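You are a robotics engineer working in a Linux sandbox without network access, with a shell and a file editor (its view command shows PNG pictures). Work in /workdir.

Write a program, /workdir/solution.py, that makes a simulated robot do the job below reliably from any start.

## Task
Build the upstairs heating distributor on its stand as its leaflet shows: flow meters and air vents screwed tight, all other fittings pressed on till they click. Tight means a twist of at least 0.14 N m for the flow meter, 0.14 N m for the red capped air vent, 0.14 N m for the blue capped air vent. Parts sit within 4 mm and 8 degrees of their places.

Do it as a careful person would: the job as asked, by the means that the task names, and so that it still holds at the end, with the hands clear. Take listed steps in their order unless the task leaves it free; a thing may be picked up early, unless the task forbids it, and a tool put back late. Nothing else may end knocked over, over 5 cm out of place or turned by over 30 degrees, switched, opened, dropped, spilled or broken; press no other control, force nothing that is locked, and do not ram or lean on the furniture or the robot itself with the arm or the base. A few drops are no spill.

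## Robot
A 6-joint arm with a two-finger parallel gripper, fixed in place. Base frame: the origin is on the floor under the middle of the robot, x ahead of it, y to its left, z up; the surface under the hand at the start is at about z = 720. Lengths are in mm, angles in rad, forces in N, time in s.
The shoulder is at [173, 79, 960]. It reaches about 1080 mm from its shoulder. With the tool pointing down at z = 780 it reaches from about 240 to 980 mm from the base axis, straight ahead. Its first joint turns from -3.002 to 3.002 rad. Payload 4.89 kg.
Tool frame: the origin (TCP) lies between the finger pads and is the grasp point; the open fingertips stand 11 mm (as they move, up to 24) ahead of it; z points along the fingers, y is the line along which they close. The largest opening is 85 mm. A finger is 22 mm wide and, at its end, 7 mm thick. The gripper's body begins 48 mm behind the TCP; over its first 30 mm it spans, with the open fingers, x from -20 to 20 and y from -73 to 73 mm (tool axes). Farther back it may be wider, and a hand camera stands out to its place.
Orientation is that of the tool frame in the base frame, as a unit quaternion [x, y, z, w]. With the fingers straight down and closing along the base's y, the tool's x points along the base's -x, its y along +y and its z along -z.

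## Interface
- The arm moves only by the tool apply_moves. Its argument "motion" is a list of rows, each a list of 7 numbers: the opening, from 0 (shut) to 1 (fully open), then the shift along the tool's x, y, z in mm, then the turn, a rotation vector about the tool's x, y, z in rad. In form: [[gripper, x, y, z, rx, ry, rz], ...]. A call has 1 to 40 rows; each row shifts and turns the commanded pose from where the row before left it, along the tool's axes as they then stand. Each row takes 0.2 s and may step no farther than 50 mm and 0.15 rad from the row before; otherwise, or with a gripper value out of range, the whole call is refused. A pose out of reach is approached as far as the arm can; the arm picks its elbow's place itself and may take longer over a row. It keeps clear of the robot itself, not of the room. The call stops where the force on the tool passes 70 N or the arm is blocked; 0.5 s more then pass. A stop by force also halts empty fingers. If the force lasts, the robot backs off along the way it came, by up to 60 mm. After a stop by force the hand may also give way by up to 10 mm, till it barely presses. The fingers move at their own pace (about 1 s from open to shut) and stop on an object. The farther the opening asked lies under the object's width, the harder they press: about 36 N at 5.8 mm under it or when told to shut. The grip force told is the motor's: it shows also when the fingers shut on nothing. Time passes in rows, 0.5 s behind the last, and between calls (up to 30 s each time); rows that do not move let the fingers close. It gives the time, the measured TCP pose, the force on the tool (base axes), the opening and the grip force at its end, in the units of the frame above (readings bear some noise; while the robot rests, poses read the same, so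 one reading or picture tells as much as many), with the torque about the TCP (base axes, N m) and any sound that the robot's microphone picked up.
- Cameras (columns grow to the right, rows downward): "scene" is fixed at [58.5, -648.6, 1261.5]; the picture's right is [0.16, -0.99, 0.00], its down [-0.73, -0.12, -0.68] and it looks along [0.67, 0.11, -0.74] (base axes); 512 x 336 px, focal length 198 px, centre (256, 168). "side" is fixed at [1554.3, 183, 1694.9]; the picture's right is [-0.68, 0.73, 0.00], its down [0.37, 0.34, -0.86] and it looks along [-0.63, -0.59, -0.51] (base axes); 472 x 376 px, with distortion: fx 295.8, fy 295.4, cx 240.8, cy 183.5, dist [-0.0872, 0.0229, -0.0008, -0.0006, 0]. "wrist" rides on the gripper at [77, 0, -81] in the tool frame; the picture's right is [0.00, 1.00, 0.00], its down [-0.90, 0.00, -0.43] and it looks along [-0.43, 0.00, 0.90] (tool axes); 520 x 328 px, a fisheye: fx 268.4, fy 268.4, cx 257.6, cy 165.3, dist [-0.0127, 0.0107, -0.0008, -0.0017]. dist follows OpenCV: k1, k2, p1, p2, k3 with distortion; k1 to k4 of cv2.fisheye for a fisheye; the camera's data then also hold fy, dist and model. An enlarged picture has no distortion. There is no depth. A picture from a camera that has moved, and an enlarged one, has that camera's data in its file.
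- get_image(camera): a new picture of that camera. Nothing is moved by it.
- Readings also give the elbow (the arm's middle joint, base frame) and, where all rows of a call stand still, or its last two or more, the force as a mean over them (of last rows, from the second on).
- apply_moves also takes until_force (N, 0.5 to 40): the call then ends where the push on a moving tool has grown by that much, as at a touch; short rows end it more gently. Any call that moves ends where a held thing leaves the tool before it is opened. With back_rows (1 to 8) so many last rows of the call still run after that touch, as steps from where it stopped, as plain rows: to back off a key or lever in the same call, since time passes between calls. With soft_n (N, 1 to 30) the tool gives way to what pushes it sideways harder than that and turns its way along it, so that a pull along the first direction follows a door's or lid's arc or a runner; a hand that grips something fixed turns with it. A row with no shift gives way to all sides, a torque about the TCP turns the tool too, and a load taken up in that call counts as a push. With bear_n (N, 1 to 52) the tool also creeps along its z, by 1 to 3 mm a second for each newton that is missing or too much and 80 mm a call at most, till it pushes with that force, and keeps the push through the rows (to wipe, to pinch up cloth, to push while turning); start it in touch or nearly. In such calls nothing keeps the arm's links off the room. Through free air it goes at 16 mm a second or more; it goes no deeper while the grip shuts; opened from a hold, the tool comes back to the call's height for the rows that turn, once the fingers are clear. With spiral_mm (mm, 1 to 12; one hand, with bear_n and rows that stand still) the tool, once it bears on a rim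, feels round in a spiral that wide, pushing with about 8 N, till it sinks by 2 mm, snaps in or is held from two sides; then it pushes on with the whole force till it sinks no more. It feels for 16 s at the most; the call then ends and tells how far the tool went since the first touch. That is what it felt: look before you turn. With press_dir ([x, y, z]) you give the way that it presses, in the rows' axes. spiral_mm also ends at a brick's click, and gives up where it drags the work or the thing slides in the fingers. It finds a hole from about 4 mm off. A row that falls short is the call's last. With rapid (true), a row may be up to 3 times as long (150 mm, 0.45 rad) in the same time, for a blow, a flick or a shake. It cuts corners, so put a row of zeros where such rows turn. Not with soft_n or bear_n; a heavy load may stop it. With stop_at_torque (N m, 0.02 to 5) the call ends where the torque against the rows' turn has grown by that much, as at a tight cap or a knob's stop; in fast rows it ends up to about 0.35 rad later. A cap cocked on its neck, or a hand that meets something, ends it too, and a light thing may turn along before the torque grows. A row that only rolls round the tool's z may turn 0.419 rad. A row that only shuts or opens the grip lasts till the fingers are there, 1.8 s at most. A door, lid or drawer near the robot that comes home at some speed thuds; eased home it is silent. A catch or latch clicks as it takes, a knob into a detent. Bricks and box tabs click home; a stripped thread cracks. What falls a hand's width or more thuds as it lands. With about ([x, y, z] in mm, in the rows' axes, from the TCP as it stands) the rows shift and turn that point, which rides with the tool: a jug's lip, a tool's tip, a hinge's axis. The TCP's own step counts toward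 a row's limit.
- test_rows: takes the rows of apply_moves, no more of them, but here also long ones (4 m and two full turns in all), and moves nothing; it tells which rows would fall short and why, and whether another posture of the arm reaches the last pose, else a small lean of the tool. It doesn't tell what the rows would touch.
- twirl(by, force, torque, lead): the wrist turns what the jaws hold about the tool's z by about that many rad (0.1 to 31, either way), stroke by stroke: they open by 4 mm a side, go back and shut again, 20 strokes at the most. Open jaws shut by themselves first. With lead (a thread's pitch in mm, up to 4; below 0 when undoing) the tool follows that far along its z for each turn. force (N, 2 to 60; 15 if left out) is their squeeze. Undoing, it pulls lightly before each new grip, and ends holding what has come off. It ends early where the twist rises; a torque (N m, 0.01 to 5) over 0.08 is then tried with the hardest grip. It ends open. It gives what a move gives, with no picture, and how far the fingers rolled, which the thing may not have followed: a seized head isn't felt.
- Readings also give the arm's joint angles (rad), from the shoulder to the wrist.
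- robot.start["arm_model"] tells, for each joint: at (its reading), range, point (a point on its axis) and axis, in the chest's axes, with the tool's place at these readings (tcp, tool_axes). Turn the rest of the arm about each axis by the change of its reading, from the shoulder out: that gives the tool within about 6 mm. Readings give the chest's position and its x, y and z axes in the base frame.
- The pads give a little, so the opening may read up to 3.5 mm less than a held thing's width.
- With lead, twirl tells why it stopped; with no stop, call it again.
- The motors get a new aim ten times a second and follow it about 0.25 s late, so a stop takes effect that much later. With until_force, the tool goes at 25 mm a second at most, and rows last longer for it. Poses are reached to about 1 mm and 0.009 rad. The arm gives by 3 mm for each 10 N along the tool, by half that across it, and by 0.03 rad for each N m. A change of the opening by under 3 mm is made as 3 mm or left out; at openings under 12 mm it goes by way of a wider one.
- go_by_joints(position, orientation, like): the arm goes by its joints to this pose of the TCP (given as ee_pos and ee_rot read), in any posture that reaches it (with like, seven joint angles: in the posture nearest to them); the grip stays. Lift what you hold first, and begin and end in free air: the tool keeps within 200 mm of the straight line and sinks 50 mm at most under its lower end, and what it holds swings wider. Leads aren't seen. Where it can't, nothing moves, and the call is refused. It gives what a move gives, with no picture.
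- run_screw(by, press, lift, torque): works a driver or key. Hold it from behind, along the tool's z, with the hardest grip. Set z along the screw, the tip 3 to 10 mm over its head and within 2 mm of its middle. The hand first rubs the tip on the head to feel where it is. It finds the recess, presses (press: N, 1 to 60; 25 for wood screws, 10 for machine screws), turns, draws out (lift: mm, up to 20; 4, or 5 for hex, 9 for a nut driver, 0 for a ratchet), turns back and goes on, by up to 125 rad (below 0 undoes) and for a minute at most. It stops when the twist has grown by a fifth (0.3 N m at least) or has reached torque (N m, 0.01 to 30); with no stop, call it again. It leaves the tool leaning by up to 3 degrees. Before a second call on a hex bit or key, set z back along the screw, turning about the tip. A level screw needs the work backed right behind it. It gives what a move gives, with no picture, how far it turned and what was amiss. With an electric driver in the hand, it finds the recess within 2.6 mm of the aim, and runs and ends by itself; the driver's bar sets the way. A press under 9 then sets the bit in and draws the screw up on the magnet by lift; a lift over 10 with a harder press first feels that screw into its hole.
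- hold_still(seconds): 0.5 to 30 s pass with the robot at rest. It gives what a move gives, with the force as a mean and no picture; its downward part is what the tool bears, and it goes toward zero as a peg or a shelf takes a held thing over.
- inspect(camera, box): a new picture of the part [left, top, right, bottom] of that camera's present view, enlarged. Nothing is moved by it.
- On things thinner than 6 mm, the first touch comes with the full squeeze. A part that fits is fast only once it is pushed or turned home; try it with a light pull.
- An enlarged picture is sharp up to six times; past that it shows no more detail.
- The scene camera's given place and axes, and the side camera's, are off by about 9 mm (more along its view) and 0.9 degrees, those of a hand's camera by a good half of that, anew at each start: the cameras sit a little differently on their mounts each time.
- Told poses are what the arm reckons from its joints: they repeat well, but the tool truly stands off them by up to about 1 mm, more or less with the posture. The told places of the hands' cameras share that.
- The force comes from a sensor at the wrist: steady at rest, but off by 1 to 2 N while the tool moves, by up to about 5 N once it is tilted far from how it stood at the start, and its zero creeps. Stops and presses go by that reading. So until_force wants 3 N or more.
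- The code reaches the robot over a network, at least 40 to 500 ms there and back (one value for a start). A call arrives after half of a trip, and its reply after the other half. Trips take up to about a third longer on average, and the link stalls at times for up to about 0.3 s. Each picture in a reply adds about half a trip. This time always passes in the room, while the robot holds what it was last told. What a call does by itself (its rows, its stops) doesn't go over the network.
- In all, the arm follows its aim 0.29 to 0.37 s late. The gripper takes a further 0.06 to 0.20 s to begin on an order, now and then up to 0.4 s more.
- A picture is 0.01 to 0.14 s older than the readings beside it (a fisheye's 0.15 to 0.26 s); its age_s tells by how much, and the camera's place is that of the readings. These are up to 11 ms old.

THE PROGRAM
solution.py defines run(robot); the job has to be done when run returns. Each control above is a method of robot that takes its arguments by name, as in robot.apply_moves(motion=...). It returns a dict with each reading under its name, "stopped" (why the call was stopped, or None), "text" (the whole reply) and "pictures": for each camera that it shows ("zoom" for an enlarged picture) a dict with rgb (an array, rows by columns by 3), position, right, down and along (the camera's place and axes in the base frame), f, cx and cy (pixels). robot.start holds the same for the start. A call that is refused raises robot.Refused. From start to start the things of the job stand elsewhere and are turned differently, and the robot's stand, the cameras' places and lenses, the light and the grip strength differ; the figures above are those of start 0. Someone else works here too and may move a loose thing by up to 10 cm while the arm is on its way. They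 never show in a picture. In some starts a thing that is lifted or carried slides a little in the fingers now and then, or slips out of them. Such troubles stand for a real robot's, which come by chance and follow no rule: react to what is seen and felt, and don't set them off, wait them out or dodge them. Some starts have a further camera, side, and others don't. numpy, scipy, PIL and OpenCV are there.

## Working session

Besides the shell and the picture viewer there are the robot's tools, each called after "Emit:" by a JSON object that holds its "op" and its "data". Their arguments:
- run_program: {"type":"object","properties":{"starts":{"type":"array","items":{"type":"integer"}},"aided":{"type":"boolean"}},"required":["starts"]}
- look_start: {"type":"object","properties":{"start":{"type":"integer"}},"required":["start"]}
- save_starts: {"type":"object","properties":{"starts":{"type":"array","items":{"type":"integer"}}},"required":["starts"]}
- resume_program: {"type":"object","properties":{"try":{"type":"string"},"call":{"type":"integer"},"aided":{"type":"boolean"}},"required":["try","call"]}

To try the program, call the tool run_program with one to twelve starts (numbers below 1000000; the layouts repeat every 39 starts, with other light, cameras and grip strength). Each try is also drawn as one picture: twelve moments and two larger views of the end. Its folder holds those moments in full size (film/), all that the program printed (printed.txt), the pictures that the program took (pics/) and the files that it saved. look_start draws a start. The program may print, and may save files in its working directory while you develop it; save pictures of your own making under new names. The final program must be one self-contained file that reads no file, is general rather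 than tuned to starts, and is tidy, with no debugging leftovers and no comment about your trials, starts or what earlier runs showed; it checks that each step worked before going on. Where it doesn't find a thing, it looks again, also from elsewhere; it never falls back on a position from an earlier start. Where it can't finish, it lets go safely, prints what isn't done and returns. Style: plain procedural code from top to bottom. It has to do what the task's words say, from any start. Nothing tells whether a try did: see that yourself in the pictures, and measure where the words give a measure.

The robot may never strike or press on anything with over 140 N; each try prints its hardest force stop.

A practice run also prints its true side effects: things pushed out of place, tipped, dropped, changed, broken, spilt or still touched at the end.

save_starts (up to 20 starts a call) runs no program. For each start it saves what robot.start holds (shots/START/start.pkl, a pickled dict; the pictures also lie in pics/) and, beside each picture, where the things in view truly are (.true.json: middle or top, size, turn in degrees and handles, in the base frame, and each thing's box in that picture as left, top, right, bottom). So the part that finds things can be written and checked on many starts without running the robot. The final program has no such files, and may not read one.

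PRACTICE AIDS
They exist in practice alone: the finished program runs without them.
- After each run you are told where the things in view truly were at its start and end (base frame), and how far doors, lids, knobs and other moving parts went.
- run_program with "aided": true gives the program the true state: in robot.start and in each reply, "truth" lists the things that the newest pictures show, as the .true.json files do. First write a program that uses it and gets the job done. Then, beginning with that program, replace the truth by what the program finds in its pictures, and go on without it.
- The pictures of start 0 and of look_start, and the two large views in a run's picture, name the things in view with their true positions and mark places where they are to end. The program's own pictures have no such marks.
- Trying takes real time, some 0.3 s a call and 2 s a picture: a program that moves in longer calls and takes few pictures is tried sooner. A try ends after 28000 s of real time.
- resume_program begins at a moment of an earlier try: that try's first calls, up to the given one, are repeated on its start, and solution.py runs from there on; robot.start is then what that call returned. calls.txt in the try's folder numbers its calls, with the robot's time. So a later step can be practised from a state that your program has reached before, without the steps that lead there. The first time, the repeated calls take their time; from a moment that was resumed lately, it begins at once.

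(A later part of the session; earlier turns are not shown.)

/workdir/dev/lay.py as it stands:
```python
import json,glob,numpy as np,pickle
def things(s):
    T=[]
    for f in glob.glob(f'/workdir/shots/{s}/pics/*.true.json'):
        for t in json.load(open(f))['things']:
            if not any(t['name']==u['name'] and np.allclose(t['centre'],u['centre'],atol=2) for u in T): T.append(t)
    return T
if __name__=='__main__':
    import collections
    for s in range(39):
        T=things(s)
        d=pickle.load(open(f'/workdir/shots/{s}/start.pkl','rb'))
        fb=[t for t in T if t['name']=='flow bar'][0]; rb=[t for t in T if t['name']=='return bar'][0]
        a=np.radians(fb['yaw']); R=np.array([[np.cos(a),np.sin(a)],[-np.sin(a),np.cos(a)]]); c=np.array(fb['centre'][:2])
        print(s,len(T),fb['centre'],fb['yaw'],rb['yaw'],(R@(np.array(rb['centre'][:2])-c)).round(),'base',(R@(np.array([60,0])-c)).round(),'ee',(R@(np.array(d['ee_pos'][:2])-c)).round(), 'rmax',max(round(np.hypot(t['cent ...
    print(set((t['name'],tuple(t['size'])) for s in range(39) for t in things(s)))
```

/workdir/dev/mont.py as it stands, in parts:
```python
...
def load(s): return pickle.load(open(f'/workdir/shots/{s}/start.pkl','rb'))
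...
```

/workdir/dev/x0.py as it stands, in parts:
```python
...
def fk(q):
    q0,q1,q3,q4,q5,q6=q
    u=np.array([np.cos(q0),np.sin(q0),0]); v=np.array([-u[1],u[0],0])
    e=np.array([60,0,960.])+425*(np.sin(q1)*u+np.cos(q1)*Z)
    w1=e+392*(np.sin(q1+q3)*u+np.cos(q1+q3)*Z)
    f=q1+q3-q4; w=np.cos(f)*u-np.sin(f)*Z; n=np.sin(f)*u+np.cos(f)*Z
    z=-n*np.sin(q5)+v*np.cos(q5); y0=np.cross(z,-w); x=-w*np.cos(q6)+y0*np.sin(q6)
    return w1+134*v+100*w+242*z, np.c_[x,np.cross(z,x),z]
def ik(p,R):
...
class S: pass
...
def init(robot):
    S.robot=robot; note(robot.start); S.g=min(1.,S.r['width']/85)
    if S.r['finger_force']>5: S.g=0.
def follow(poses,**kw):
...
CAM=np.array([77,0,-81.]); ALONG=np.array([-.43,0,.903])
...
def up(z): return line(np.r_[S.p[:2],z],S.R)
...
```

View /workdir/view/a.png

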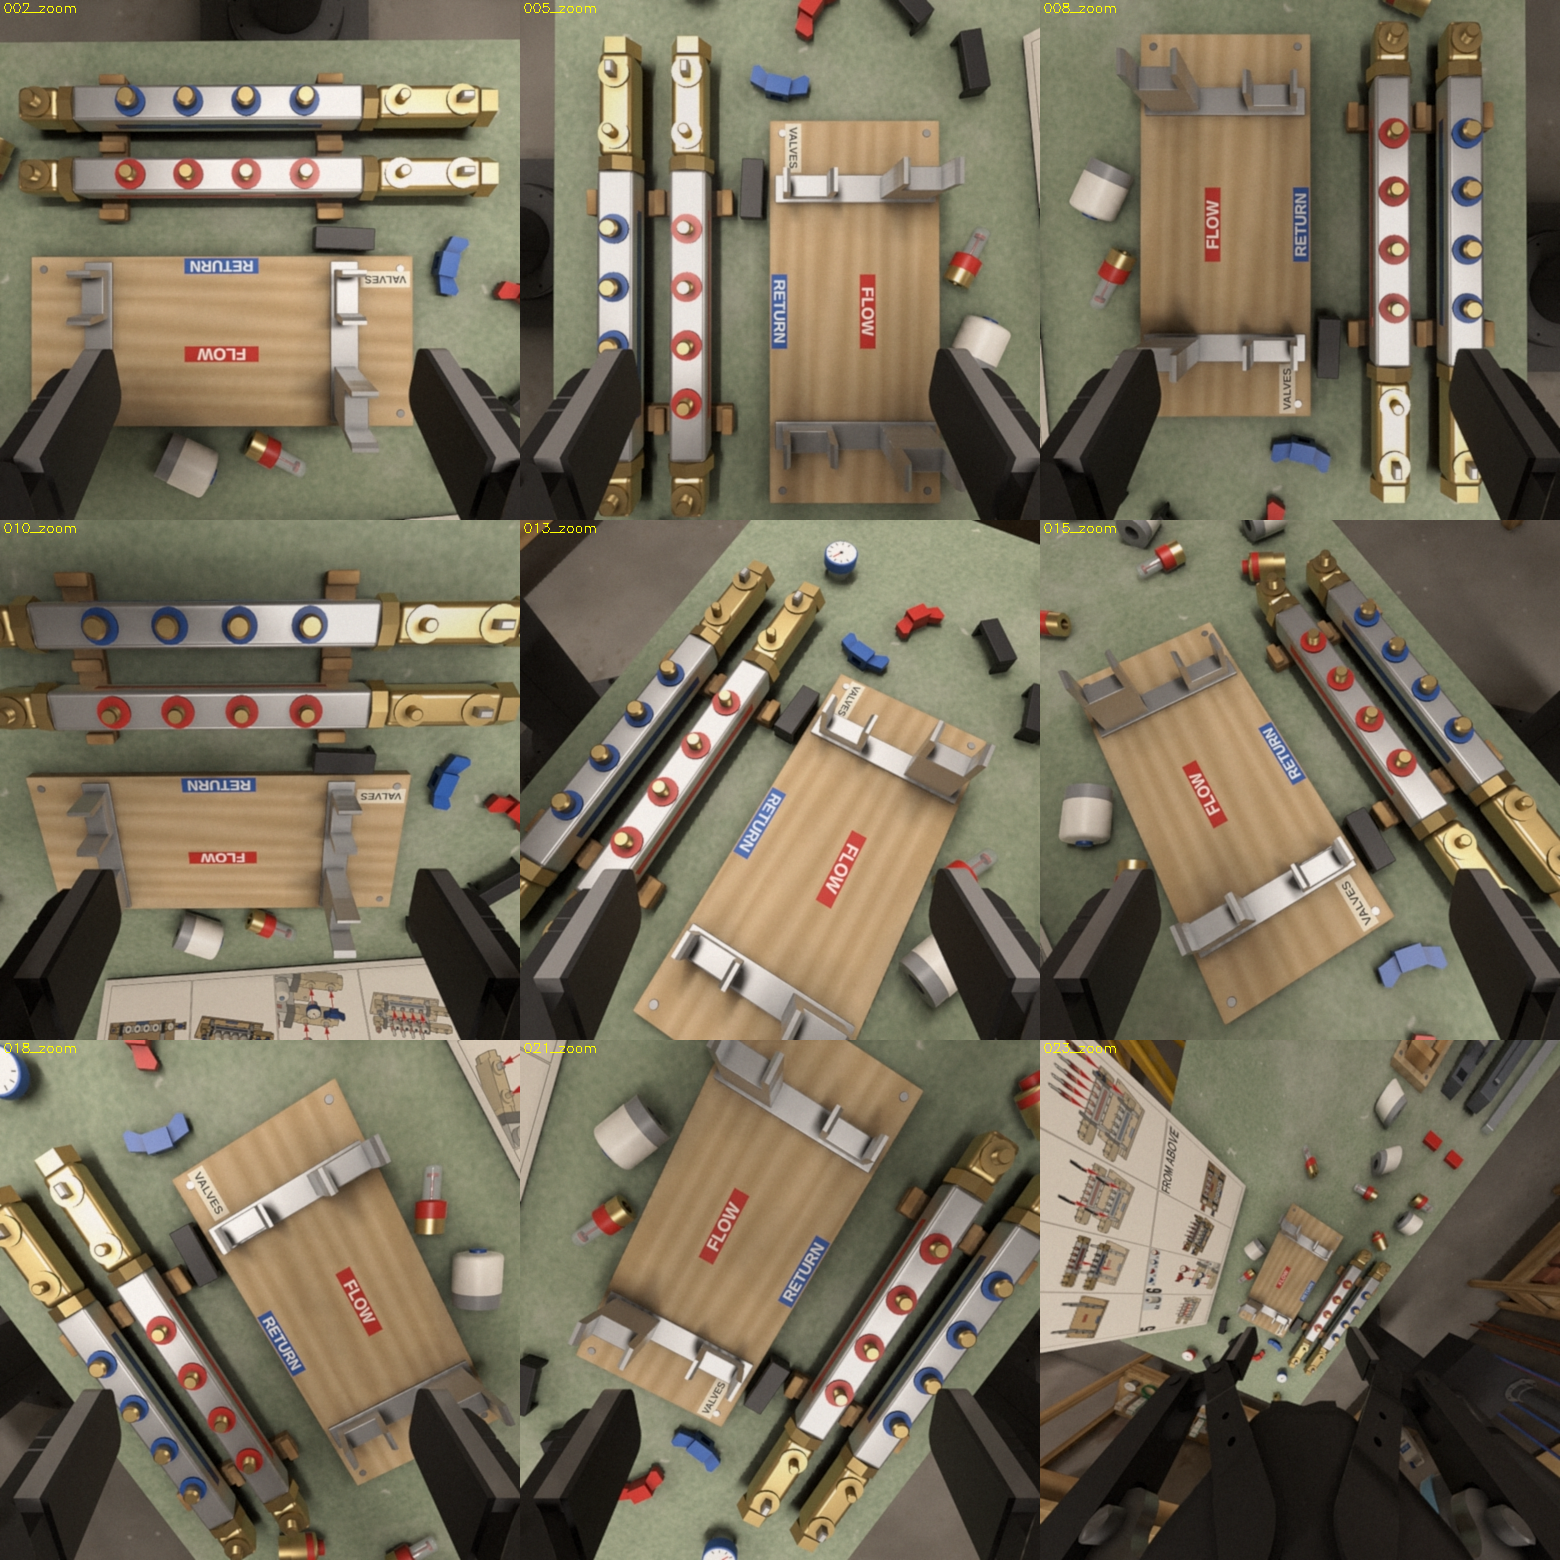

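View /workdir/view/b.png

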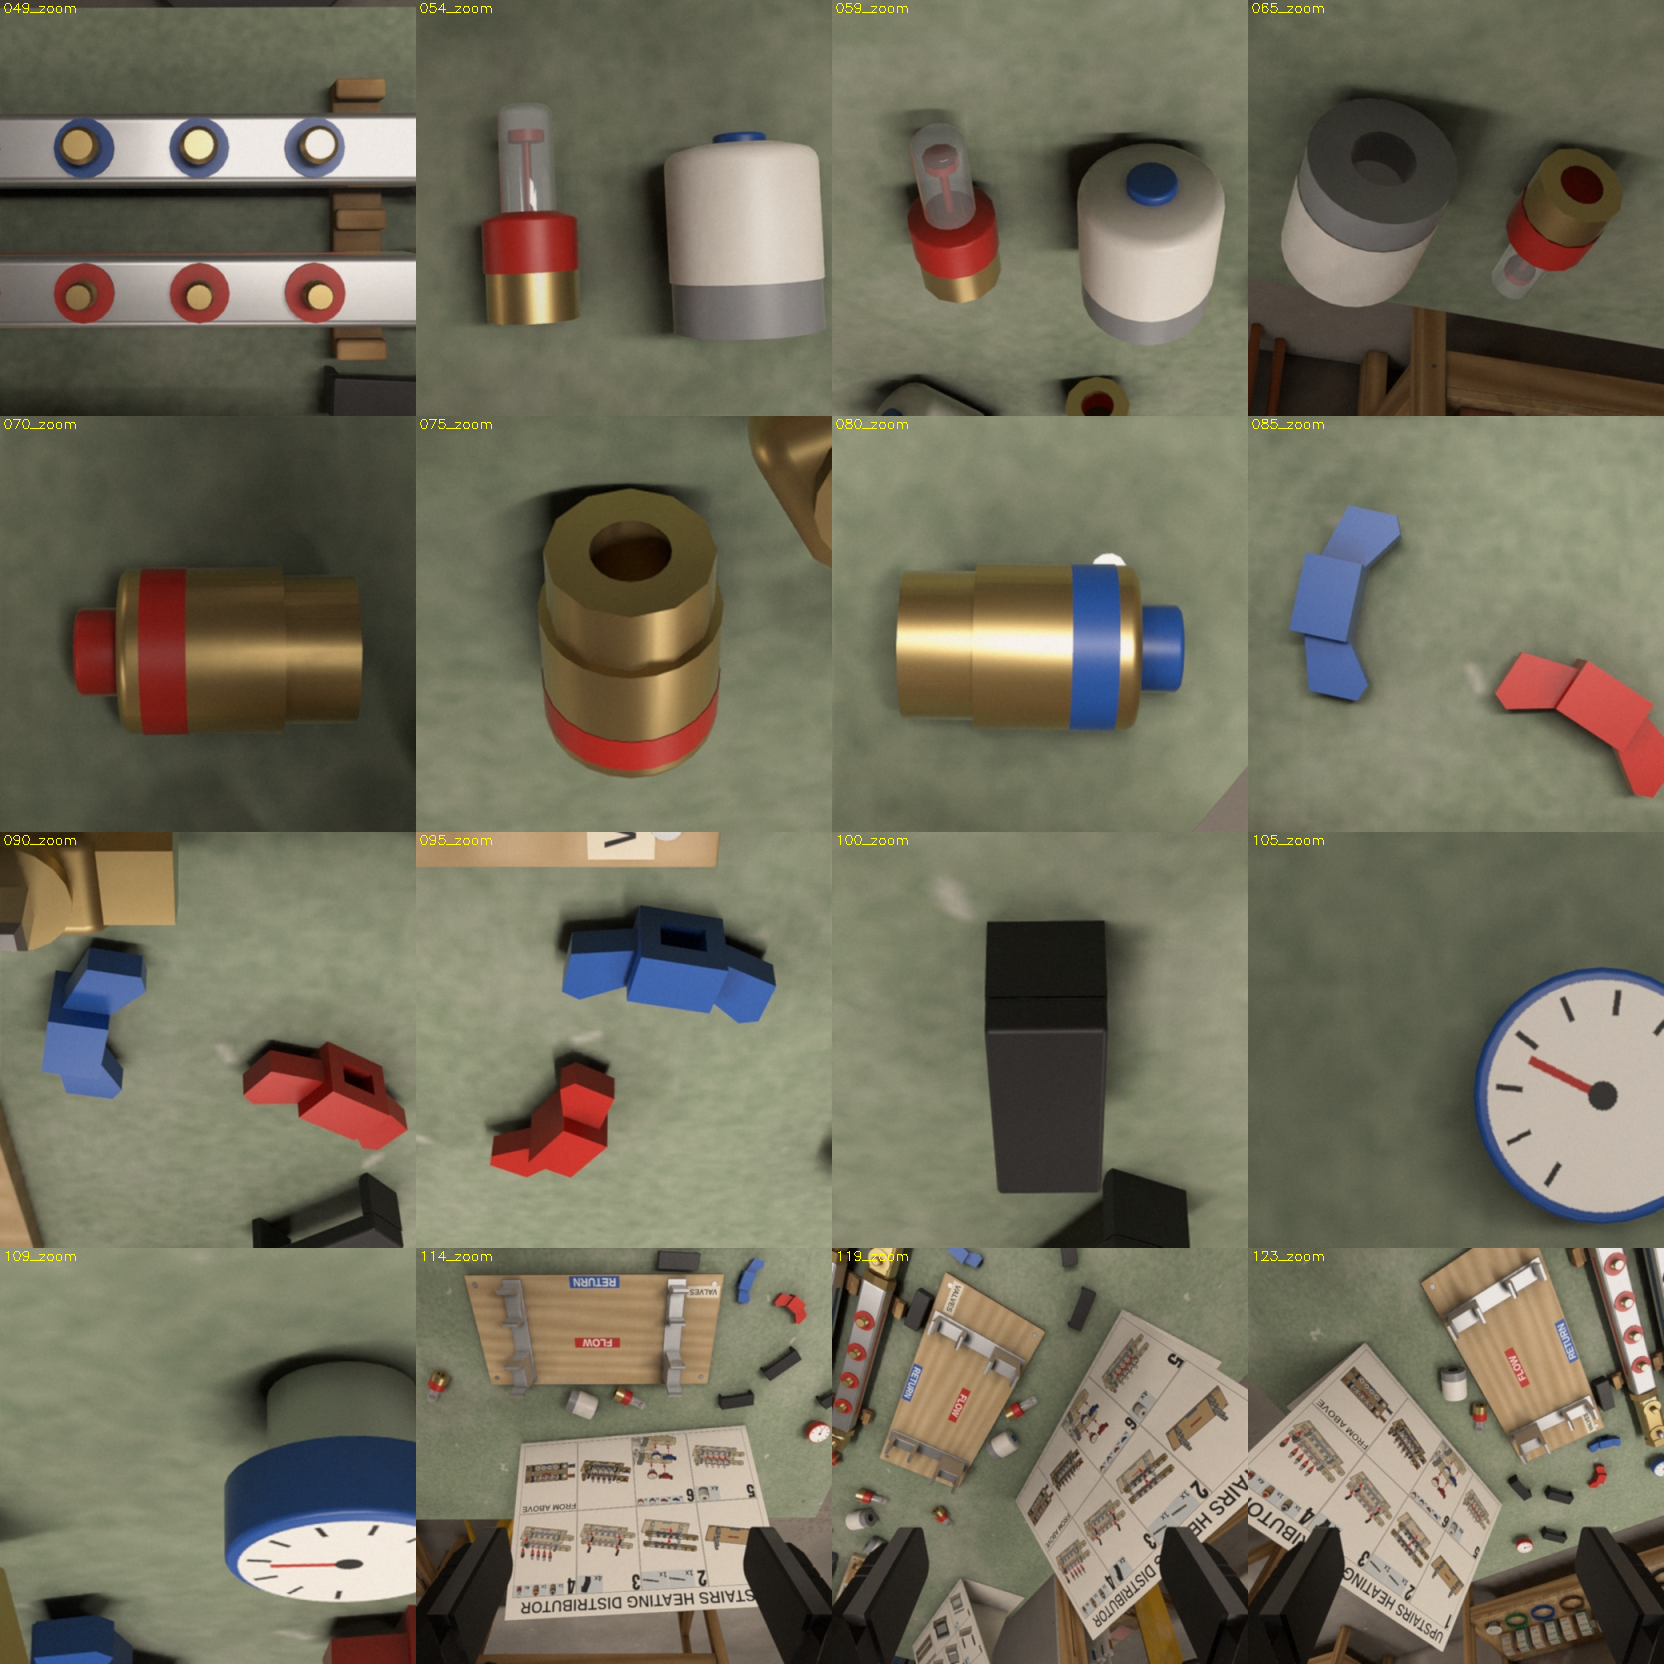

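Emit:
{"op": "save_starts", "data": {"starts": [1001,2002,3003,4004,5005,6006,7007,8008,9009,10010,500011,900012]}}

```text
shots/1001: start.pkl, pics/000_scene.true.json, pics/000_wrist.true.json, pics/000_side.true.json
shots/2002: start.pkl, pics/000_scene.true.json, pics/000_wrist.true.json, pics/000_side.true.json
shots/3003: start.pkl, pics/000_scene.true.json, pics/000_wrist.true.json, pics/000_side.true.json
shots/4004: start.pkl, pics/000_scene.true.json, pics/000_wrist.true.json, pics/000_side.true.json
shots/5005: start.pkl, pics/000_scene.true.json, pics/000_wrist.true.json, pics/000_side.true.json
shots/6006: start.pkl, pics/000_scene.true.json, pics/000_wrist.true.json, pics/000_side.true.json
shots/7007: start.pkl, pics/000_scene.true.json, pics/000_wrist.true.json, pics/000_side.true.json
shots/8008: start.pkl, pics/000_scene.true.json, pics/000_wrist.true.json, pics/000_side.true.json
shots/9009: start.pkl, pics/000_scene.true.json, pics/000_wrist.true.json, pics/000_side.true.json
shots/10010: start.pkl, pics/000_scene.true.json, pics/000_wrist.true.json, pics/000_side.true.json
shots/500011: start.pkl, pics/000_scene.true.json, pics/000_wrist.true.json, pics/000_side.true.json
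shots/900012: start.pkl, pics/000_scene.true.json, pics/000_wrist.true.json, pics/000_side.true.json
```

```bash
cd /workdir; python - <<'E'
import pickle,numpy as np,glob,os
for s in sorted(int(os.path.basename(d)) for d in glob.glob('shots/*')):
    d=pickle.load(open(f'shots/{s}/start.pkl','rb'))
    if s==0: print(d.keys()); print(d['arm_model'])
    w=d['pictures']['wrist']
    print(s,d['chest position'],d['chest axes'][0],d['ee_pos'],d['ee_rot'],d['joint angles'],round(w['f'],1),round(w['cx'],1),round(w['cy'],1),w['rgb'].shape)
E
```

```text
dict_keys(['stopped', 'text', 't', 'ee_pos', 'ee_rot', 'ft_force', 'torque', 'width', 'finger_force', 'joint angles', 'elbow', 'chest position', 'chest axes', 'pictures', 'arm_model'])
{'at': [-0.95941, 0.16127, 0.0, 1.62089, 1.78216, 1.56992, -0.96063], 'range': [[-2.96706, 2.96706], [-1.65806, 1.95477], [0.0, 0.0], [0.03491, 2.86234], [-1.15192, 4.76475], [-2.96706, 2.96706], [-3.05433, 3.05433]], 'point': [[60.0, 0.0, 0.0], [173.0, 79.2, 0.0], [173.0, 79.2, 0.0], [104.9, -51.9, 419.5], [324.9, -365.7, 337.2], [428.9, -292.8, 337.2], [486.4, -374.6, 237.2]], 'axis': [[0.0, 0.0, 1.0], [0.8188, 0.574, 0.0], [0.0, 0.0, 0.0], [0.8188, 0.574, 0.0], [-0.8188, -0.574, 0.0], [-0.574, 0.8188, 0.0], [0.0007, 0.0005, -1.0]], 'slides': [False, False, False, False, False, False, False], 'tcp': [486.5, -374.6, 95.2], 'tool_axes': [[-1.0, -0.0012, -0.0007], [-0.0012, 1.0, 0.0005], [0.0007, 0.0005, -1.0]]}
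0 [0.1, -0.0, 960.1] [1.0, 0.0, 0.0] [486.5, -374.5, 1055.1] [-0.001, 1.0, 0.0, 0.0] [-0.96, 0.161, 0.0, 1.621, 1.782, 1.569, -0.96] 268.4 257.6 165.3 (328, 520, 3)
1 [-0.0, -0.0, 960.0] [1.0, 0.0002, 0.0] [377.7, -407.8, 1009.9] [-0.001, 1.0, 0.0, 0.0] [-1.171, 0.07, 0.0, 1.843, 1.915, 1.571, -1.173] 268.4 257.6 165.3 (328, 520, 3)
2 [0.1, 0.0, 960.1] [1.0, 0.0002, 0.0] [609.9, 33.4, 1063.3] [0.0, 1.0, 0.0, 0.0] [-0.185, 0.117, 0.0, 1.651, 1.768, 1.571, -0.185] 268.4 257.6 165.3 (328, 520, 3)
3 [-0.0, 0.1, 960.1] [1.0, 0.0002, 0.0] [556.5, -30.1, 1005.1] [0.0, 1.0, 0.0, -0.001] [-0.333, 0.028, 0.0, 1.901, 1.929, 1.571, -0.333] 268.4 257.6 165.3 (328, 520, 3)
4 [0.0, -0.0, 960.1] [1.0, 0.0004, 0.0] [534.4, 123.4, 1063.1] [0.0, 1.0, 0.0, 0.0] [-0.023, -0.03, 0.0, 1.805, 1.775, 1.571, -0.023] 268.4 257.6 165.3 (328, 520, 3)
5 [0.0, 0.2, 959.9] [1.0, 0.0, 0.0] [559.3, 39.3, 1018.5] [0.0, 1.0, 0.0, 0.0] [-0.192, 0.026, 0.0, 1.868, 1.892, 1.571, -0.192] 268.4 257.6 165.3 (328, 520, 3)
6 [0.0, 0.1, 960.0] [1.0, 0.0, 0.0] [476.2, -301.5, 1057.0] [0.0, 1.0, 0.0, 0.0] [-0.89, 0.031, 0.0, 1.759, 1.791, 1.571, -0.89] 268.4 257.6 165.3 (328, 520, 3)
7 [-0.1, 0.1, 960.1] [1.0, 0.0, 0.0] [527.8, 139.0, 1073.4] [0.0, 1.0, 0.0, 0.001] [0.01, -0.04, 0.0, 1.787, 1.751, 1.571, 0.01] 268.4 257.6 165.3 (328, 520, 3)
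8 [-0.0, -0.0, 960.2] [1.0, 0.0002, 0.0] [332.9, -459.0, 1070.2] [-0.001, 1.0, 0.0, 0.0] [-1.288, 0.075, 0.0, 1.681, 1.754, 1.571, -1.29] 268.4 257.6 165.3 (328, 520, 3)
9 [-0.1, -0.2, 959.9] [1.0, 0.0002, 0.0] [567.2, -224.7, 1086.7] [-0.001, 1.0, 0.0, 0.0] [-0.661, 0.117, 0.0, 1.588, 1.707, 1.571, -0.661] 268.4 257.6 165.3 (328, 520, 3)
10 [-0.0, 0.1, 960.1] [1.0, 0.0002, 0.0] [336.2, -280.2, 1007.3] [-0.001, 1.0, 0.001, -0.001] [-1.14, -0.243, 0.0, 2.133, 1.888, 1.571, -1.141] 268.4 257.6 165.3 (328, 520, 3)
11 [0.1, 0.1, 959.9] [1.0, 0.0002, 0.0] [610.1, -64.9, 1051.1] [0.0, 1.0, 0.0, 0.0] [-0.361, 0.131, 0.0, 1.669, 1.799, 1.571, -0.363] 268.4 257.6 165.3 (328, 520, 3)
12 [-0.1, -0.0, 960.0] [1.0, 0.0, 0.0] [243.9, -411.5, 1029.0] [0.0, 1.0, -0.001, 0.0] [-1.452, -0.108, 0.0, 1.967, 1.862, 1.571, -1.454] 268.4 257.6 165.3 (328, 520, 3)
13 [0.1, 0.0, 960.0] [1.0, 0.0002, 0.0] [362.4, -489.7, 1008.1] [0.0, 1.0, 0.0, 0.0] [-1.253, 0.209, 0.0, 1.688, 1.899, 1.571, -1.253] 268.4 257.6 165.3 (328, 520, 3)
14 [-0.0, 0.1, 960.1] [1.0, 0.0, 0.0] [211.7, -431.1, 1017.5] [0.0, 1.0, -0.001, 0.0] [-1.531, -0.084, 0.0, 1.976, 1.895, 1.571, -1.529] 268.4 257.6 165.3 (328, 520, 3)
15 [0.0, -0.1, 960.0] [1.0, 0.0002, 0.0] [539.9, 94.3, 1056.1] [0.002, 1.0, 0.0, 0.0] [-0.084, -0.028, 0.0, 1.822, 1.794, 1.571, -0.08] 268.4 257.6 165.3 (328, 520, 3)
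16 [0.1, -0.2, 960.1] [1.0, 0.0, 0.0] [560.6, -1.0, 1082.6] [0.0, 1.0, 0.0, 0.0] [-0.272, -0.012, 0.0, 1.737, 1.724, 1.571, -0.272] 268.4 257.6 165.3 (328, 520, 3)
17 [-0.0, 0.1, 960.0] [1.0, 0.0, 0.0] [642.1, 26.5, 1083.9] [0.001, 1.0, 0.0, -0.001] [-0.187, 0.187, 0.0, 1.517, 1.702, 1.571, -0.185] 268.4 257.6 165.3 (328, 520, 3)
18 [-0.0, 0.0, 960.0] [1.0, 0.0, 0.0] [472.3, -323.9, 1041.2] [0.0, 1.0, 0.0, 0.0] [-0.925, 0.066, 0.0, 1.765, 1.831, 1.571, -0.925] 268.4 257.6 165.3 (328, 520, 3)
19 [-0.0, 0.1, 959.9] [1.0, 0.0002, 0.0] [516.9, -143.1, 1008.3] [0.0, 1.0, 0.0, 0.0] [-0.586, -0.021, 0.0, 1.943, 1.922, 1.571, -0.588] 268.4 257.6 165.3 (328, 520, 3)
20 [-0.0, -0.1, 960.0] [1.0, 0.0002, 0.0] [400.5, -296.8, 1008.0] [0.0, 1.0, 0.001, 0.0] [-1.019, -0.087, 0.0, 2.005, 1.916, 1.569, -1.019] 268.4 257.6 165.3 (328, 520, 3)
21 [-0.2, 0.2, 960.1] [1.0, 0.0002, 0.0] [335.3, -436.5, 1083.1] [0.0, 1.0, 0.0, 0.0] [-1.271, 0.026, 0.0, 1.698, 1.723, 1.571, -1.272] 268.4 257.6 165.3 (328, 520, 3)
22 [-0.3, -0.2, 960.0] [1.0, 0.0002, 0.0] [427.4, -326.0, 1039.2] [-0.001, 1.0, 0.0, 0.0] [-1.002, -0.014, 0.0, 1.854, 1.84, 1.571, -1.004] 268.4 257.6 165.3 (328, 520, 3)
23 [0.1, 0.2, 960.0] [1.0, 0.0, 0.0] [242.2, -528.2, 1056.5] [0.001, 1.0, 0.0, 0.001] [-1.482, 0.14, 0.0, 1.642, 1.782, 1.569, -1.48] 268.4 257.6 165.3 (328, 520, 3)
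24 [0.0, -0.2, 960.0] [1.0, 0.0002, 0.0] [431.2, -297.3, 1056.6] [0.0, 1.0, 0.0, 0.0] [-0.96, -0.063, 0.0, 1.854, 1.791, 1.571, -0.962] 268.4 257.6 165.3 (328, 520, 3)
25 [0.0, 0.3, 960.1] [1.0, 0.0, 0.0] [278.2, -378.6, 1035.2] [0.001, 1.0, -0.001, 0.0] [-1.36, -0.148, 0.0, 1.986, 1.84, 1.571, -1.36] 268.4 257.6 165.3 (328, 520, 3)
26 [-0.1, -0.0, 959.8] [1.0, 0.0002, 0.0] [637.1, 13.3, 1068.2] [0.001, 1.0, 0.0, 0.0] [-0.211, 0.178, 0.0, 1.567, 1.745, 1.571, -0.209] 268.4 257.6 165.3 (328, 520, 3)
27 [-0.1, -0.1, 959.9] [1.0, 0.0002, 0.0] [374.5, -305.7, 1090.4] [-0.001, 1.0, -0.001, 0.0] [-1.082, -0.169, 0.0, 1.859, 1.689, 1.571, -1.082] 268.4 257.6 165.3 (328, 520, 3)
28 [0.0, 0.0, 960.0] [1.0, 0.0002, 0.0] [496.3, -218.6, 1102.7] [-0.001, 1.0, 0.0, 0.0] [-0.742, -0.049, 0.0, 1.721, 1.672, 1.571, -0.744] 268.4 257.6 165.3 (328, 520, 3)
29 [-0.0, 0.0, 960.0] [1.0, 0.0, 0.0] [559.4, 35.0, 1057.6] [0.0, 1.0, 0.0, 0.0] [-0.201, 0.0, 0.0, 1.791, 1.791, 1.571, -0.201] 268.4 257.6 165.3 (328, 520, 3)
30 [0.1, 0.1, 960.1] [1.0, 0.0002, 0.0] [426.8, -283.5, 1077.1] [-0.001, 1.0, 0.0, 0.0] [-0.951, -0.101, 0.0, 1.834, 1.733, 1.571, -0.953] 268.4 257.6 165.3 (328, 520, 3)
31 [-0.2, -0.1, 960.0] [1.0, 0.0, 0.0] [308.0, -353.3, 1100.9] [0.0, 1.0, 0.0, 0.0] [-1.274, -0.19, 0.0, 1.848, 1.658, 1.571, -1.274] 268.4 257.6 165.3 (328, 520, 3)
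32 [-0.0, -0.2, 959.7] [1.0, 0.0002, 0.0] [243.8, -389.2, 1093.4] [0.0, 1.0, -0.001, 0.0] [-1.447, -0.192, 0.0, 1.869, 1.679, 1.571, -1.445] 268.4 257.6 165.3 (328, 520, 3)
33 [-0.0, 0.0, 960.1] [1.0, 0.0, 0.0] [559.0, 46.6, 1066.4] [0.0, 1.0, 0.0, 0.001] [-0.178, -0.003, 0.0, 1.772, 1.768, 1.571, -0.178] 268.4 257.6 165.3 (328, 520, 3)
34 [0.0, -0.1, 959.8] [1.0, 0.0002, 0.0] [365.1, -507.4, 1061.4] [-0.001, 1.0, 0.001, 0.0] [-1.258, 0.216, 0.0, 1.538, 1.752, 1.571, -1.258] 268.4 257.6 165.3 (328, 520, 3)
35 [-0.1, -0.1, 960.0] [1.0, 0.0, 0.0] [525.9, -297.6, 1002.4] [0.0, 1.0, 0.0, 0.0] [-0.813, 0.161, 0.0, 1.761, 1.922, 1.571, -0.813] 268.4 257.6 165.3 (328, 520, 3)
36 [0.0, -0.2, 960.1] [1.0, -0.0002, 0.0] [549.9, 256.6, 1056.2] [0.001, 1.0, 0.0, 0.0] [0.237, 0.126, 0.0, 1.66, 1.785, 1.571, 0.239] 268.4 257.6 165.3 (328, 520, 3)
37 [-0.1, -0.0, 959.9] [1.0, 0.0, 0.0] [560.1, 20.1, 1048.3] [0.0, 1.0, 0.0, 0.0] [-0.23, 0.003, 0.0, 1.81, 1.815, 1.571, -0.23] 268.4 257.6 165.3 (328, 520, 3)
38 [-0.1, 0.1, 960.1] [1.0, 0.0002, 0.0] [431.9, -219.5, 1073.9] [-0.002, 1.0, -0.003, -0.001] [-0.846, -0.182, 0.0, 1.911, 1.733, 1.576, -0.848] 268.4 257.6 165.3 (328, 520, 3)
1001 [0.0, 0.1, 960.2] [1.0, 0.0002, 0.0] [554.7, 78.7, 1057.6] [0.0, 1.0, 0.0, 0.0] [-0.113, 0.0, 0.0, 1.791, 1.791, 1.571, -0.113] 268.4 257.6 165.3 (328, 520, 3)
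2002 [-0.1, 0.2, 960.1] [1.0, 0.0002, 0.0] [347.3, -486.5, 1034.6] [-0.001, 1.0, 0.0, 0.0] [-1.276, 0.166, 0.0, 1.669, 1.834, 1.571, -1.278] 268.4 257.6 165.3 (328, 520, 3)
3003 [-0.0, -0.1, 959.9] [1.0, 0.0, 0.0] [432.9, -345.0, 1061.2] [0.0, 1.0, 0.0, 0.0] [-1.014, 0.016, 0.0, 1.765, 1.78, 1.571, -1.012] 268.4 257.6 165.3 (328, 520, 3)
4004 [0.1, 0.1, 960.0] [1.0, 0.0002, 0.0] [513.1, -276.9, 1091.5] [0.0, 1.0, 0.0, 0.0] [-0.805, 0.059, 0.0, 1.642, 1.702, 1.571, -0.805] 268.4 257.6 165.3 (328, 520, 3)
5005 [0.1, 0.2, 960.0] [1.0, 0.0002, 0.0] [573.2, 117.8, 1010.2] [0.0, 1.0, 0.0, 0.0] [-0.031, 0.093, 0.0, 1.817, 1.909, 1.571, -0.031] 268.4 257.6 165.3 (328, 520, 3)
6006 [-0.0, 0.2, 959.9] [1.0, -0.0002, 0.0] [455.8, -32.8, 1038.5] [0.0, 1.0, -0.001, 0.002] [-0.428, -0.257, 0.0, 2.063, 1.808, 1.571, -0.428] 268.4 257.6 165.3 (328, 520, 3)
7007 [-0.0, -0.0, 960.1] [1.0, 0.0, 0.0] [528.1, -260.6, 1010.0] [0.0, 1.0, -0.001, 0.0] [-0.759, 0.115, 0.0, 1.794, 1.911, 1.573, -0.759] 268.4 257.6 165.3 (328, 520, 3)
8008 [-0.0, 0.0, 960.0] [1.0, 0.0, 0.0] [204.6, -403.8, 1006.0] [0.001, 1.0, 0.0, 0.0] [-1.545, -0.145, 0.0, 2.061, 1.916, 1.571, -1.543] 268.4 257.6 165.3 (328, 520, 3)
9009 [-0.2, 0.1, 959.8] [1.0, 0.0, 0.0] [466.3, -379.5, 1047.6] [0.0, 1.0, 0.0, 0.0] [-0.995, 0.138, 0.0, 1.669, 1.806, 1.571, -0.995] 268.4 257.6 165.3 (328, 520, 3)
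10010 [0.0, 0.2, 960.0] [1.0, 0.0, 0.0] [478.2, -380.8, 1061.1] [0.0, 1.0, 0.0, 0.0] [-0.977, 0.154, 0.0, 1.614, 1.768, 1.571, -0.977] 268.4 257.6 165.3 (328, 520, 3)
500011 [0.1, 0.0, 959.9] [1.0, 0.0, 0.0] [462.1, -229.0, 1020.2] [0.0, 1.0, 0.0, 0.0] [-0.812, -0.07, 0.0, 1.957, 1.887, 1.571, -0.812] 268.4 257.6 165.3 (328, 520, 3)
900012 [0.1, -0.0, 960.0] [1.0, 0.0002, 0.0] [532.4, -201.4, 998.9] [0.0, 1.0, 0.0, 0.0] [-0.667, 0.073, 0.0, 1.871, 1.944, 1.573, -0.665] 268.4 257.6 165.3 (328, 520, 3)
```

```bash
cd /workdir; python - <<'E'
import pickle,numpy as np,cv2,sys
sys.path.insert(0,'dev')
from lay import things
ims=[]
for s in [1001, 2002, 3003, 4004, 5005, 6006, 7007, 8008, 9009, 10010, 500011, 900012]:
    d=pickle.load(open(f'shots/{s}/start.pkl','rb'))
    a=d['pictures']['wrist']['rgb'][...,::-1].copy(); cv2.putText(a,f'{s} L{s%39}',(5,15),0,.5,(0,255,255),1); ims.append(a)
    T=things(s); U=things(s%39)
    print(s,s%39,[t['centre'] for t in T if t['name']=='flow bar'],[t['centre'] for t in U if t['name']=='flow bar'], sum(any(t['name']==u['name'] and np.allclose(t['centre'],u['centre'],atol=3) for u in U) for t in T),len(T))
cv2.imwrite('view/a.png',np.vstack([np.hstack(ims[i:i+3]) for i in range(0,12,3)]))
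E
```

```text
1001 26 [[677.0, -441.0, 750.0]] [[677.0, -441.0, 750.0]] 16 16
2002 13 [[747.0, -441.0, 750.0]] [[747.0, -441.0, 750.0]] 16 16
3003 0 [[490.0, -372.0, 750.0]] [[490.0, -372.0, 750.0]] 16 16
4004 26 [[677.0, -441.0, 750.0]] [[677.0, -441.0, 750.0]] 16 16
5005 13 [[747.0, -441.0, 750.0]] [[747.0, -441.0, 750.0]] 16 16
6006 0 [[490.0, -372.0, 750.0]] [[490.0, -372.0, 750.0]] 16 16
7007 26 [[677.0, -441.0, 750.0]] [[677.0, -441.0, 750.0]] 16 16
8008 13 [[747.0, -441.0, 750.0]] [[747.0, -441.0, 750.0]] 16 16
9009 0 [[490.0, -372.0, 750.0]] [[490.0, -372.0, 750.0]] 16 16
10010 26 [[677.0, -441.0, 750.0]] [[677.0, -441.0, 750.0]] 16 16
500011 31 [[677.0, -512.0, 750.0]] [[677.0, -512.0, 750.0]] 16 16
900012 9 [[641.0, -547.0, 750.0]] [[641.0, -547.0, 750.0]] 16 16
```

View /workdir/view/a.png

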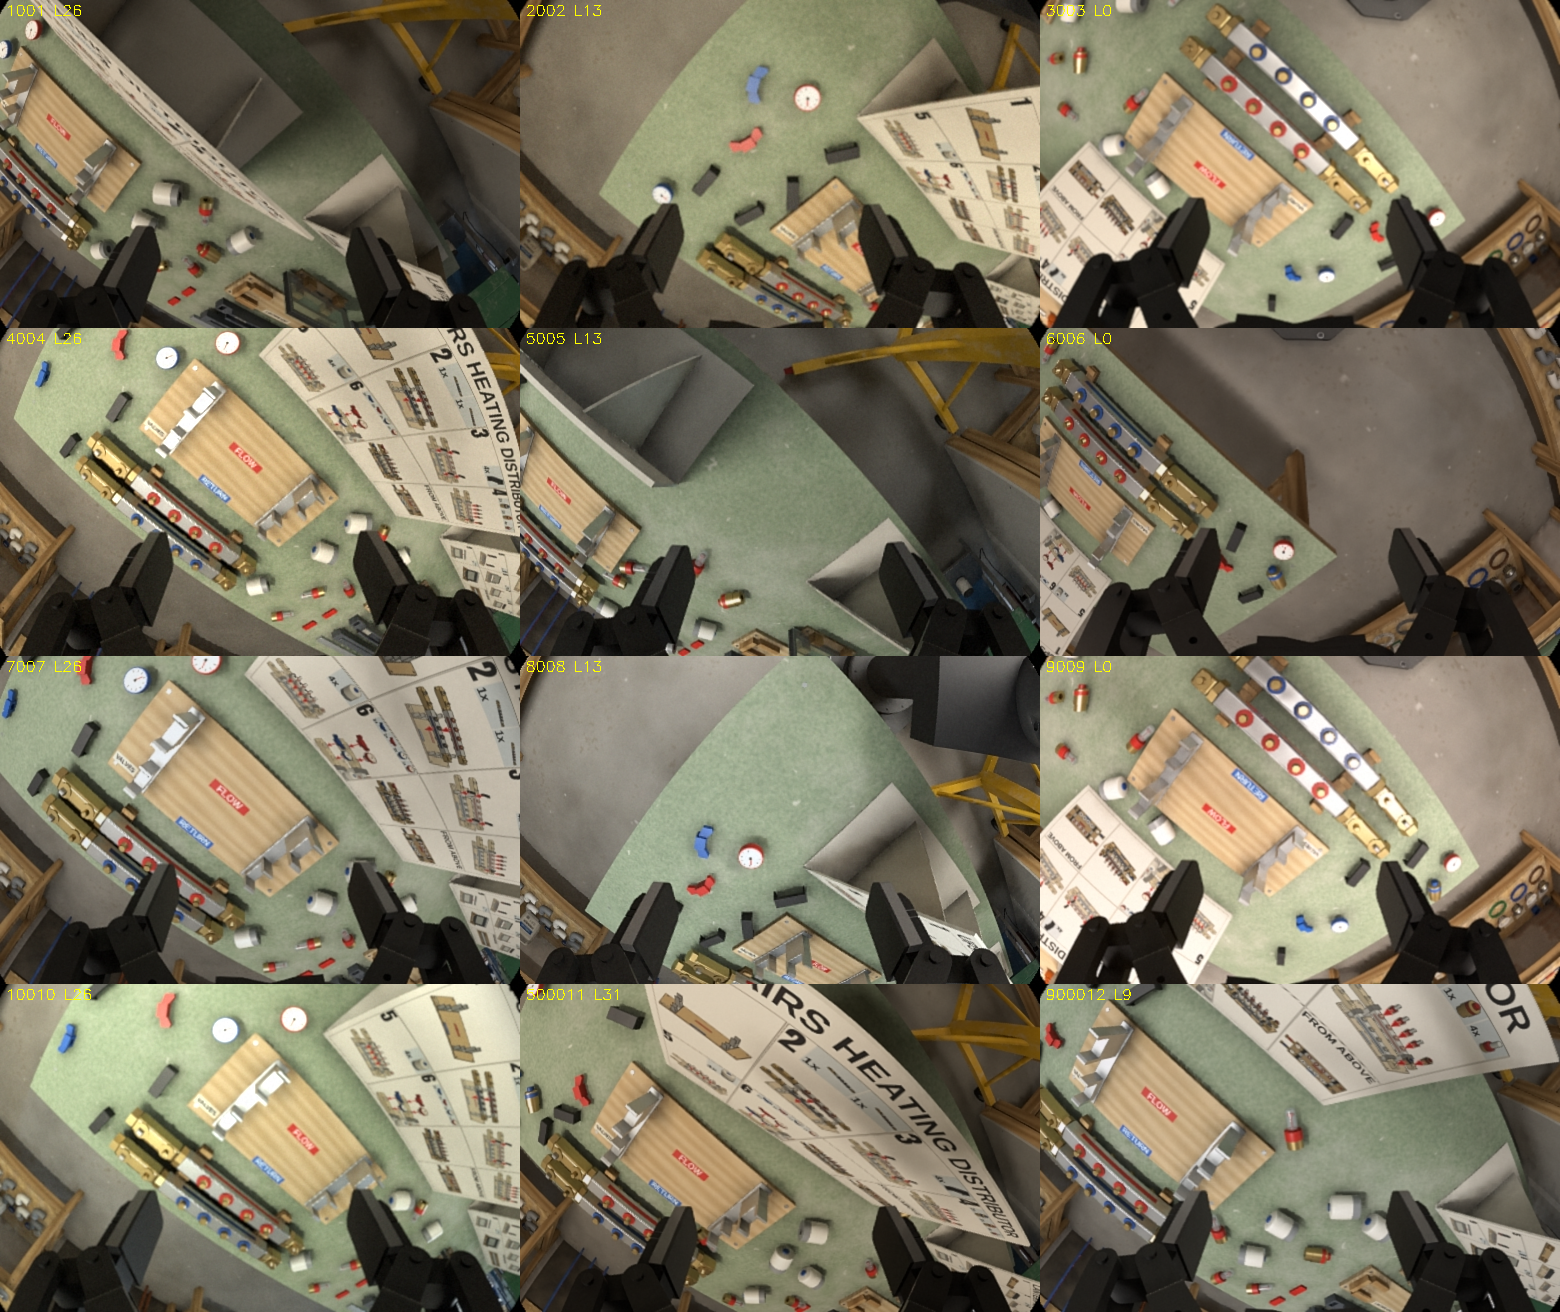

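```bash
cd /workdir; cat runs/005_start18/pics/002_zoom.json; echo; python - <<'E'
import pickle,numpy as np,glob,os
from scipy.spatial.transform import Rotation as Rot
A=[];B=[]
for f in glob.glob('shots/*/start.pkl'):
    d=pickle.load(open(f,'rb')); w=d['pictures']['wrist']
    R=np.array(d['arm_model']['tool_axes']).T; R=Rot.from_matrix(R).as_matrix()
    A.append(R.T@(np.array(w['position'])-d['ee_pos'])); B.append(R.T@np.c_[w['right'],w['down'],w['along']])
print(np.mean(A,0),np.std(A,0)); print(np.mean(B,0),np.std(B,0)); print({k:v for k,v in w.items() if k!='rgb'})
E
cat runs/011_start18/calls.txt | tail -20; ls runs/011_start18
```

```text
{"position": [637.5, -60.6, 1111.1], "right": [-0.0006, 1.0, -0.0044], "down": [1.0, 0.0006, 0.0069], "along": [0.0069, -0.0044, -1.0], "f": 401.9, "cx": 258.9, "cy": 260.5, "age_s": 0.228}
[ 7.70029309e+01  3.23961929e-02 -8.17614628e+01] [0.46247046 0.27172947 0.4936166 ]
[[ 1.78357710e-04 -9.02772287e-01 -4.30143816e-01]
 [ 1.00000119e+00  1.35748680e-04  1.23658639e-04]
 [-5.27245354e-05 -4.30144207e-01  9.02772361e-01]] [[9.52785325e-04 3.31380046e-04 6.69838990e-04]
 [2.32974432e-06 8.69859804e-04 8.82888285e-04]
 [7.85058551e-04 6.69873213e-04 3.31556187e-04]]
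{'position': array([ 287.8, -508. , 1143.4]), 'right': array([-0.0017,  1.    ,  0.0019]), 'down': array([9.027e-01, 7.000e-04, 4.304e-01]), 'along': array([ 0.4304,  0.0025, -0.9027]), 'f': 268.4, 'cx': 257.6, 'cy': 165.3, 'fy': 268.4, 'dist': array([-0.0127,  0.0107, -0.0008, -0.0017]), 'model': 'fisheye', 'age_s': 0.191}
124 290.0 s apply_moves
125 291.7 s apply_moves
126 293.2 s apply_moves
127 293.9 s inspect
128 295.1 s apply_moves
129 298.2 s apply_moves
130 299.3 s apply_moves
131 300.0 s inspect
132 302.7 s apply_moves
133 304.2 s apply_moves
134 305.7 s apply_moves
135 307.2 s apply_moves
136 308.7 s apply_moves
137 310.1 s apply_moves
138 311.6 s apply_moves
139 313.1 s apply_moves
140 314.6 s apply_moves
141 315.3 s inspect
142 317.8 s apply_moves
143 319.1 s apply_moves
calls.txt
film
film.png
pics
printed.txt
solution.py
```

```bash
cd /workdir; cat > dev/survey_main.py <<'E'

import pickle
MOUNT=np.array([[0,-.90277,-.43014],[1,0,0],[0,-.43014,.90277]])
def aim(c,t,heading):
    a=(t-c)/np.linalg.norm(t-c); r=np.cross(a,[np.cos(heading),np.sin(heading),0]); r/=np.linalg.norm(r)
    R=Rot.from_matrix(np.c_[r,np.cross(a,r),a]@MOUNT.T).as_matrix()
    return c-R@CAM,R
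def shot(c,t,heading,half,tag):
    c=np.array(c,float)
    for k in range(60):
        for dh in (0,.2,-.2):
            p,R=aim(c,t,heading+dh)
            try: q=ik(p,R)
            except Exception: q=None
            if q is not None and q[2]>.45 and abs(q[5])<2.95 and -1<q[3]<4.6: break
        else:
            c[:2]+=10*(np.array([60,0])-c[:2])/np.linalg.norm(np.array([60,0])-c[:2]); continue
        break
    q0=ik(S.p,S.R); n=1
    while True:
        P=[fk(q0+(q-q0)*k/n) for k in range(n+1)]
        if all(np.linalg.norm(a[0]-b[0])<48 and Rot.from_matrix(a[1].T@b[1]).magnitude()<.145 for a,b in zip(P,P[1:])): break
        n+=1
    follow(P[1:]); time.sleep(.5)
    r=S.robot.inspect(camera='wrist',box=[258-half,max(0,165-half),258+half,min(328,165+half)])
    LOG.append((tag,r))
def run(robot):
    global LOG
    LOG=[('start',robot.start)]; t0=time.time()
    init(robot)
    up(1200)
    T=[t for t in robot.start['truth'] if t['name']=='flow bar'][0]
    a=np.radians(T['yaw']); ex=np.array([np.cos(a),np.sin(a),0]); ey=np.cross(Z,ex); O=np.r_[T['centre'][:2],720]+34*ex+150*ey
    W=lambda x,y,z=0:O+x*ex+y*ey+z*Z
    az=np.arctan2(S.p[1],S.p[0]-60); u=np.array([np.cos(az),np.sin(az),0]); B=np.array([60,0,720.])
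    shot(B+560*u+600*Z,B+600*u,az+np.pi,225,'wide')
    for x in range(-420,500,150): shot(W(x,-110,500),W(x,-110),a-np.pi/2,170,'A')
    for x in range(630,-450,-150): shot(W(x,170,520),W(x,170),a+np.pi/2,190,'B')
    for x,y,h in ((-150,-70,0),(0,60,0.5),(150,-70,1),(0,-200,.5),(0,-70,2),(-100,0,2)):
        shot(W(x,y,440),W(-20,-70,20),a+np.pi/2*(1-h) if h<2 else a+np.pi,135,'C')
    pickle.dump(LOG,open('log.pkl','wb'))
    print('wall',t0,time.time(),'sim',S.r['t'])
E
cat dev/x0.py dev/survey_main.py > solution.py
```

```text
(no output)
```

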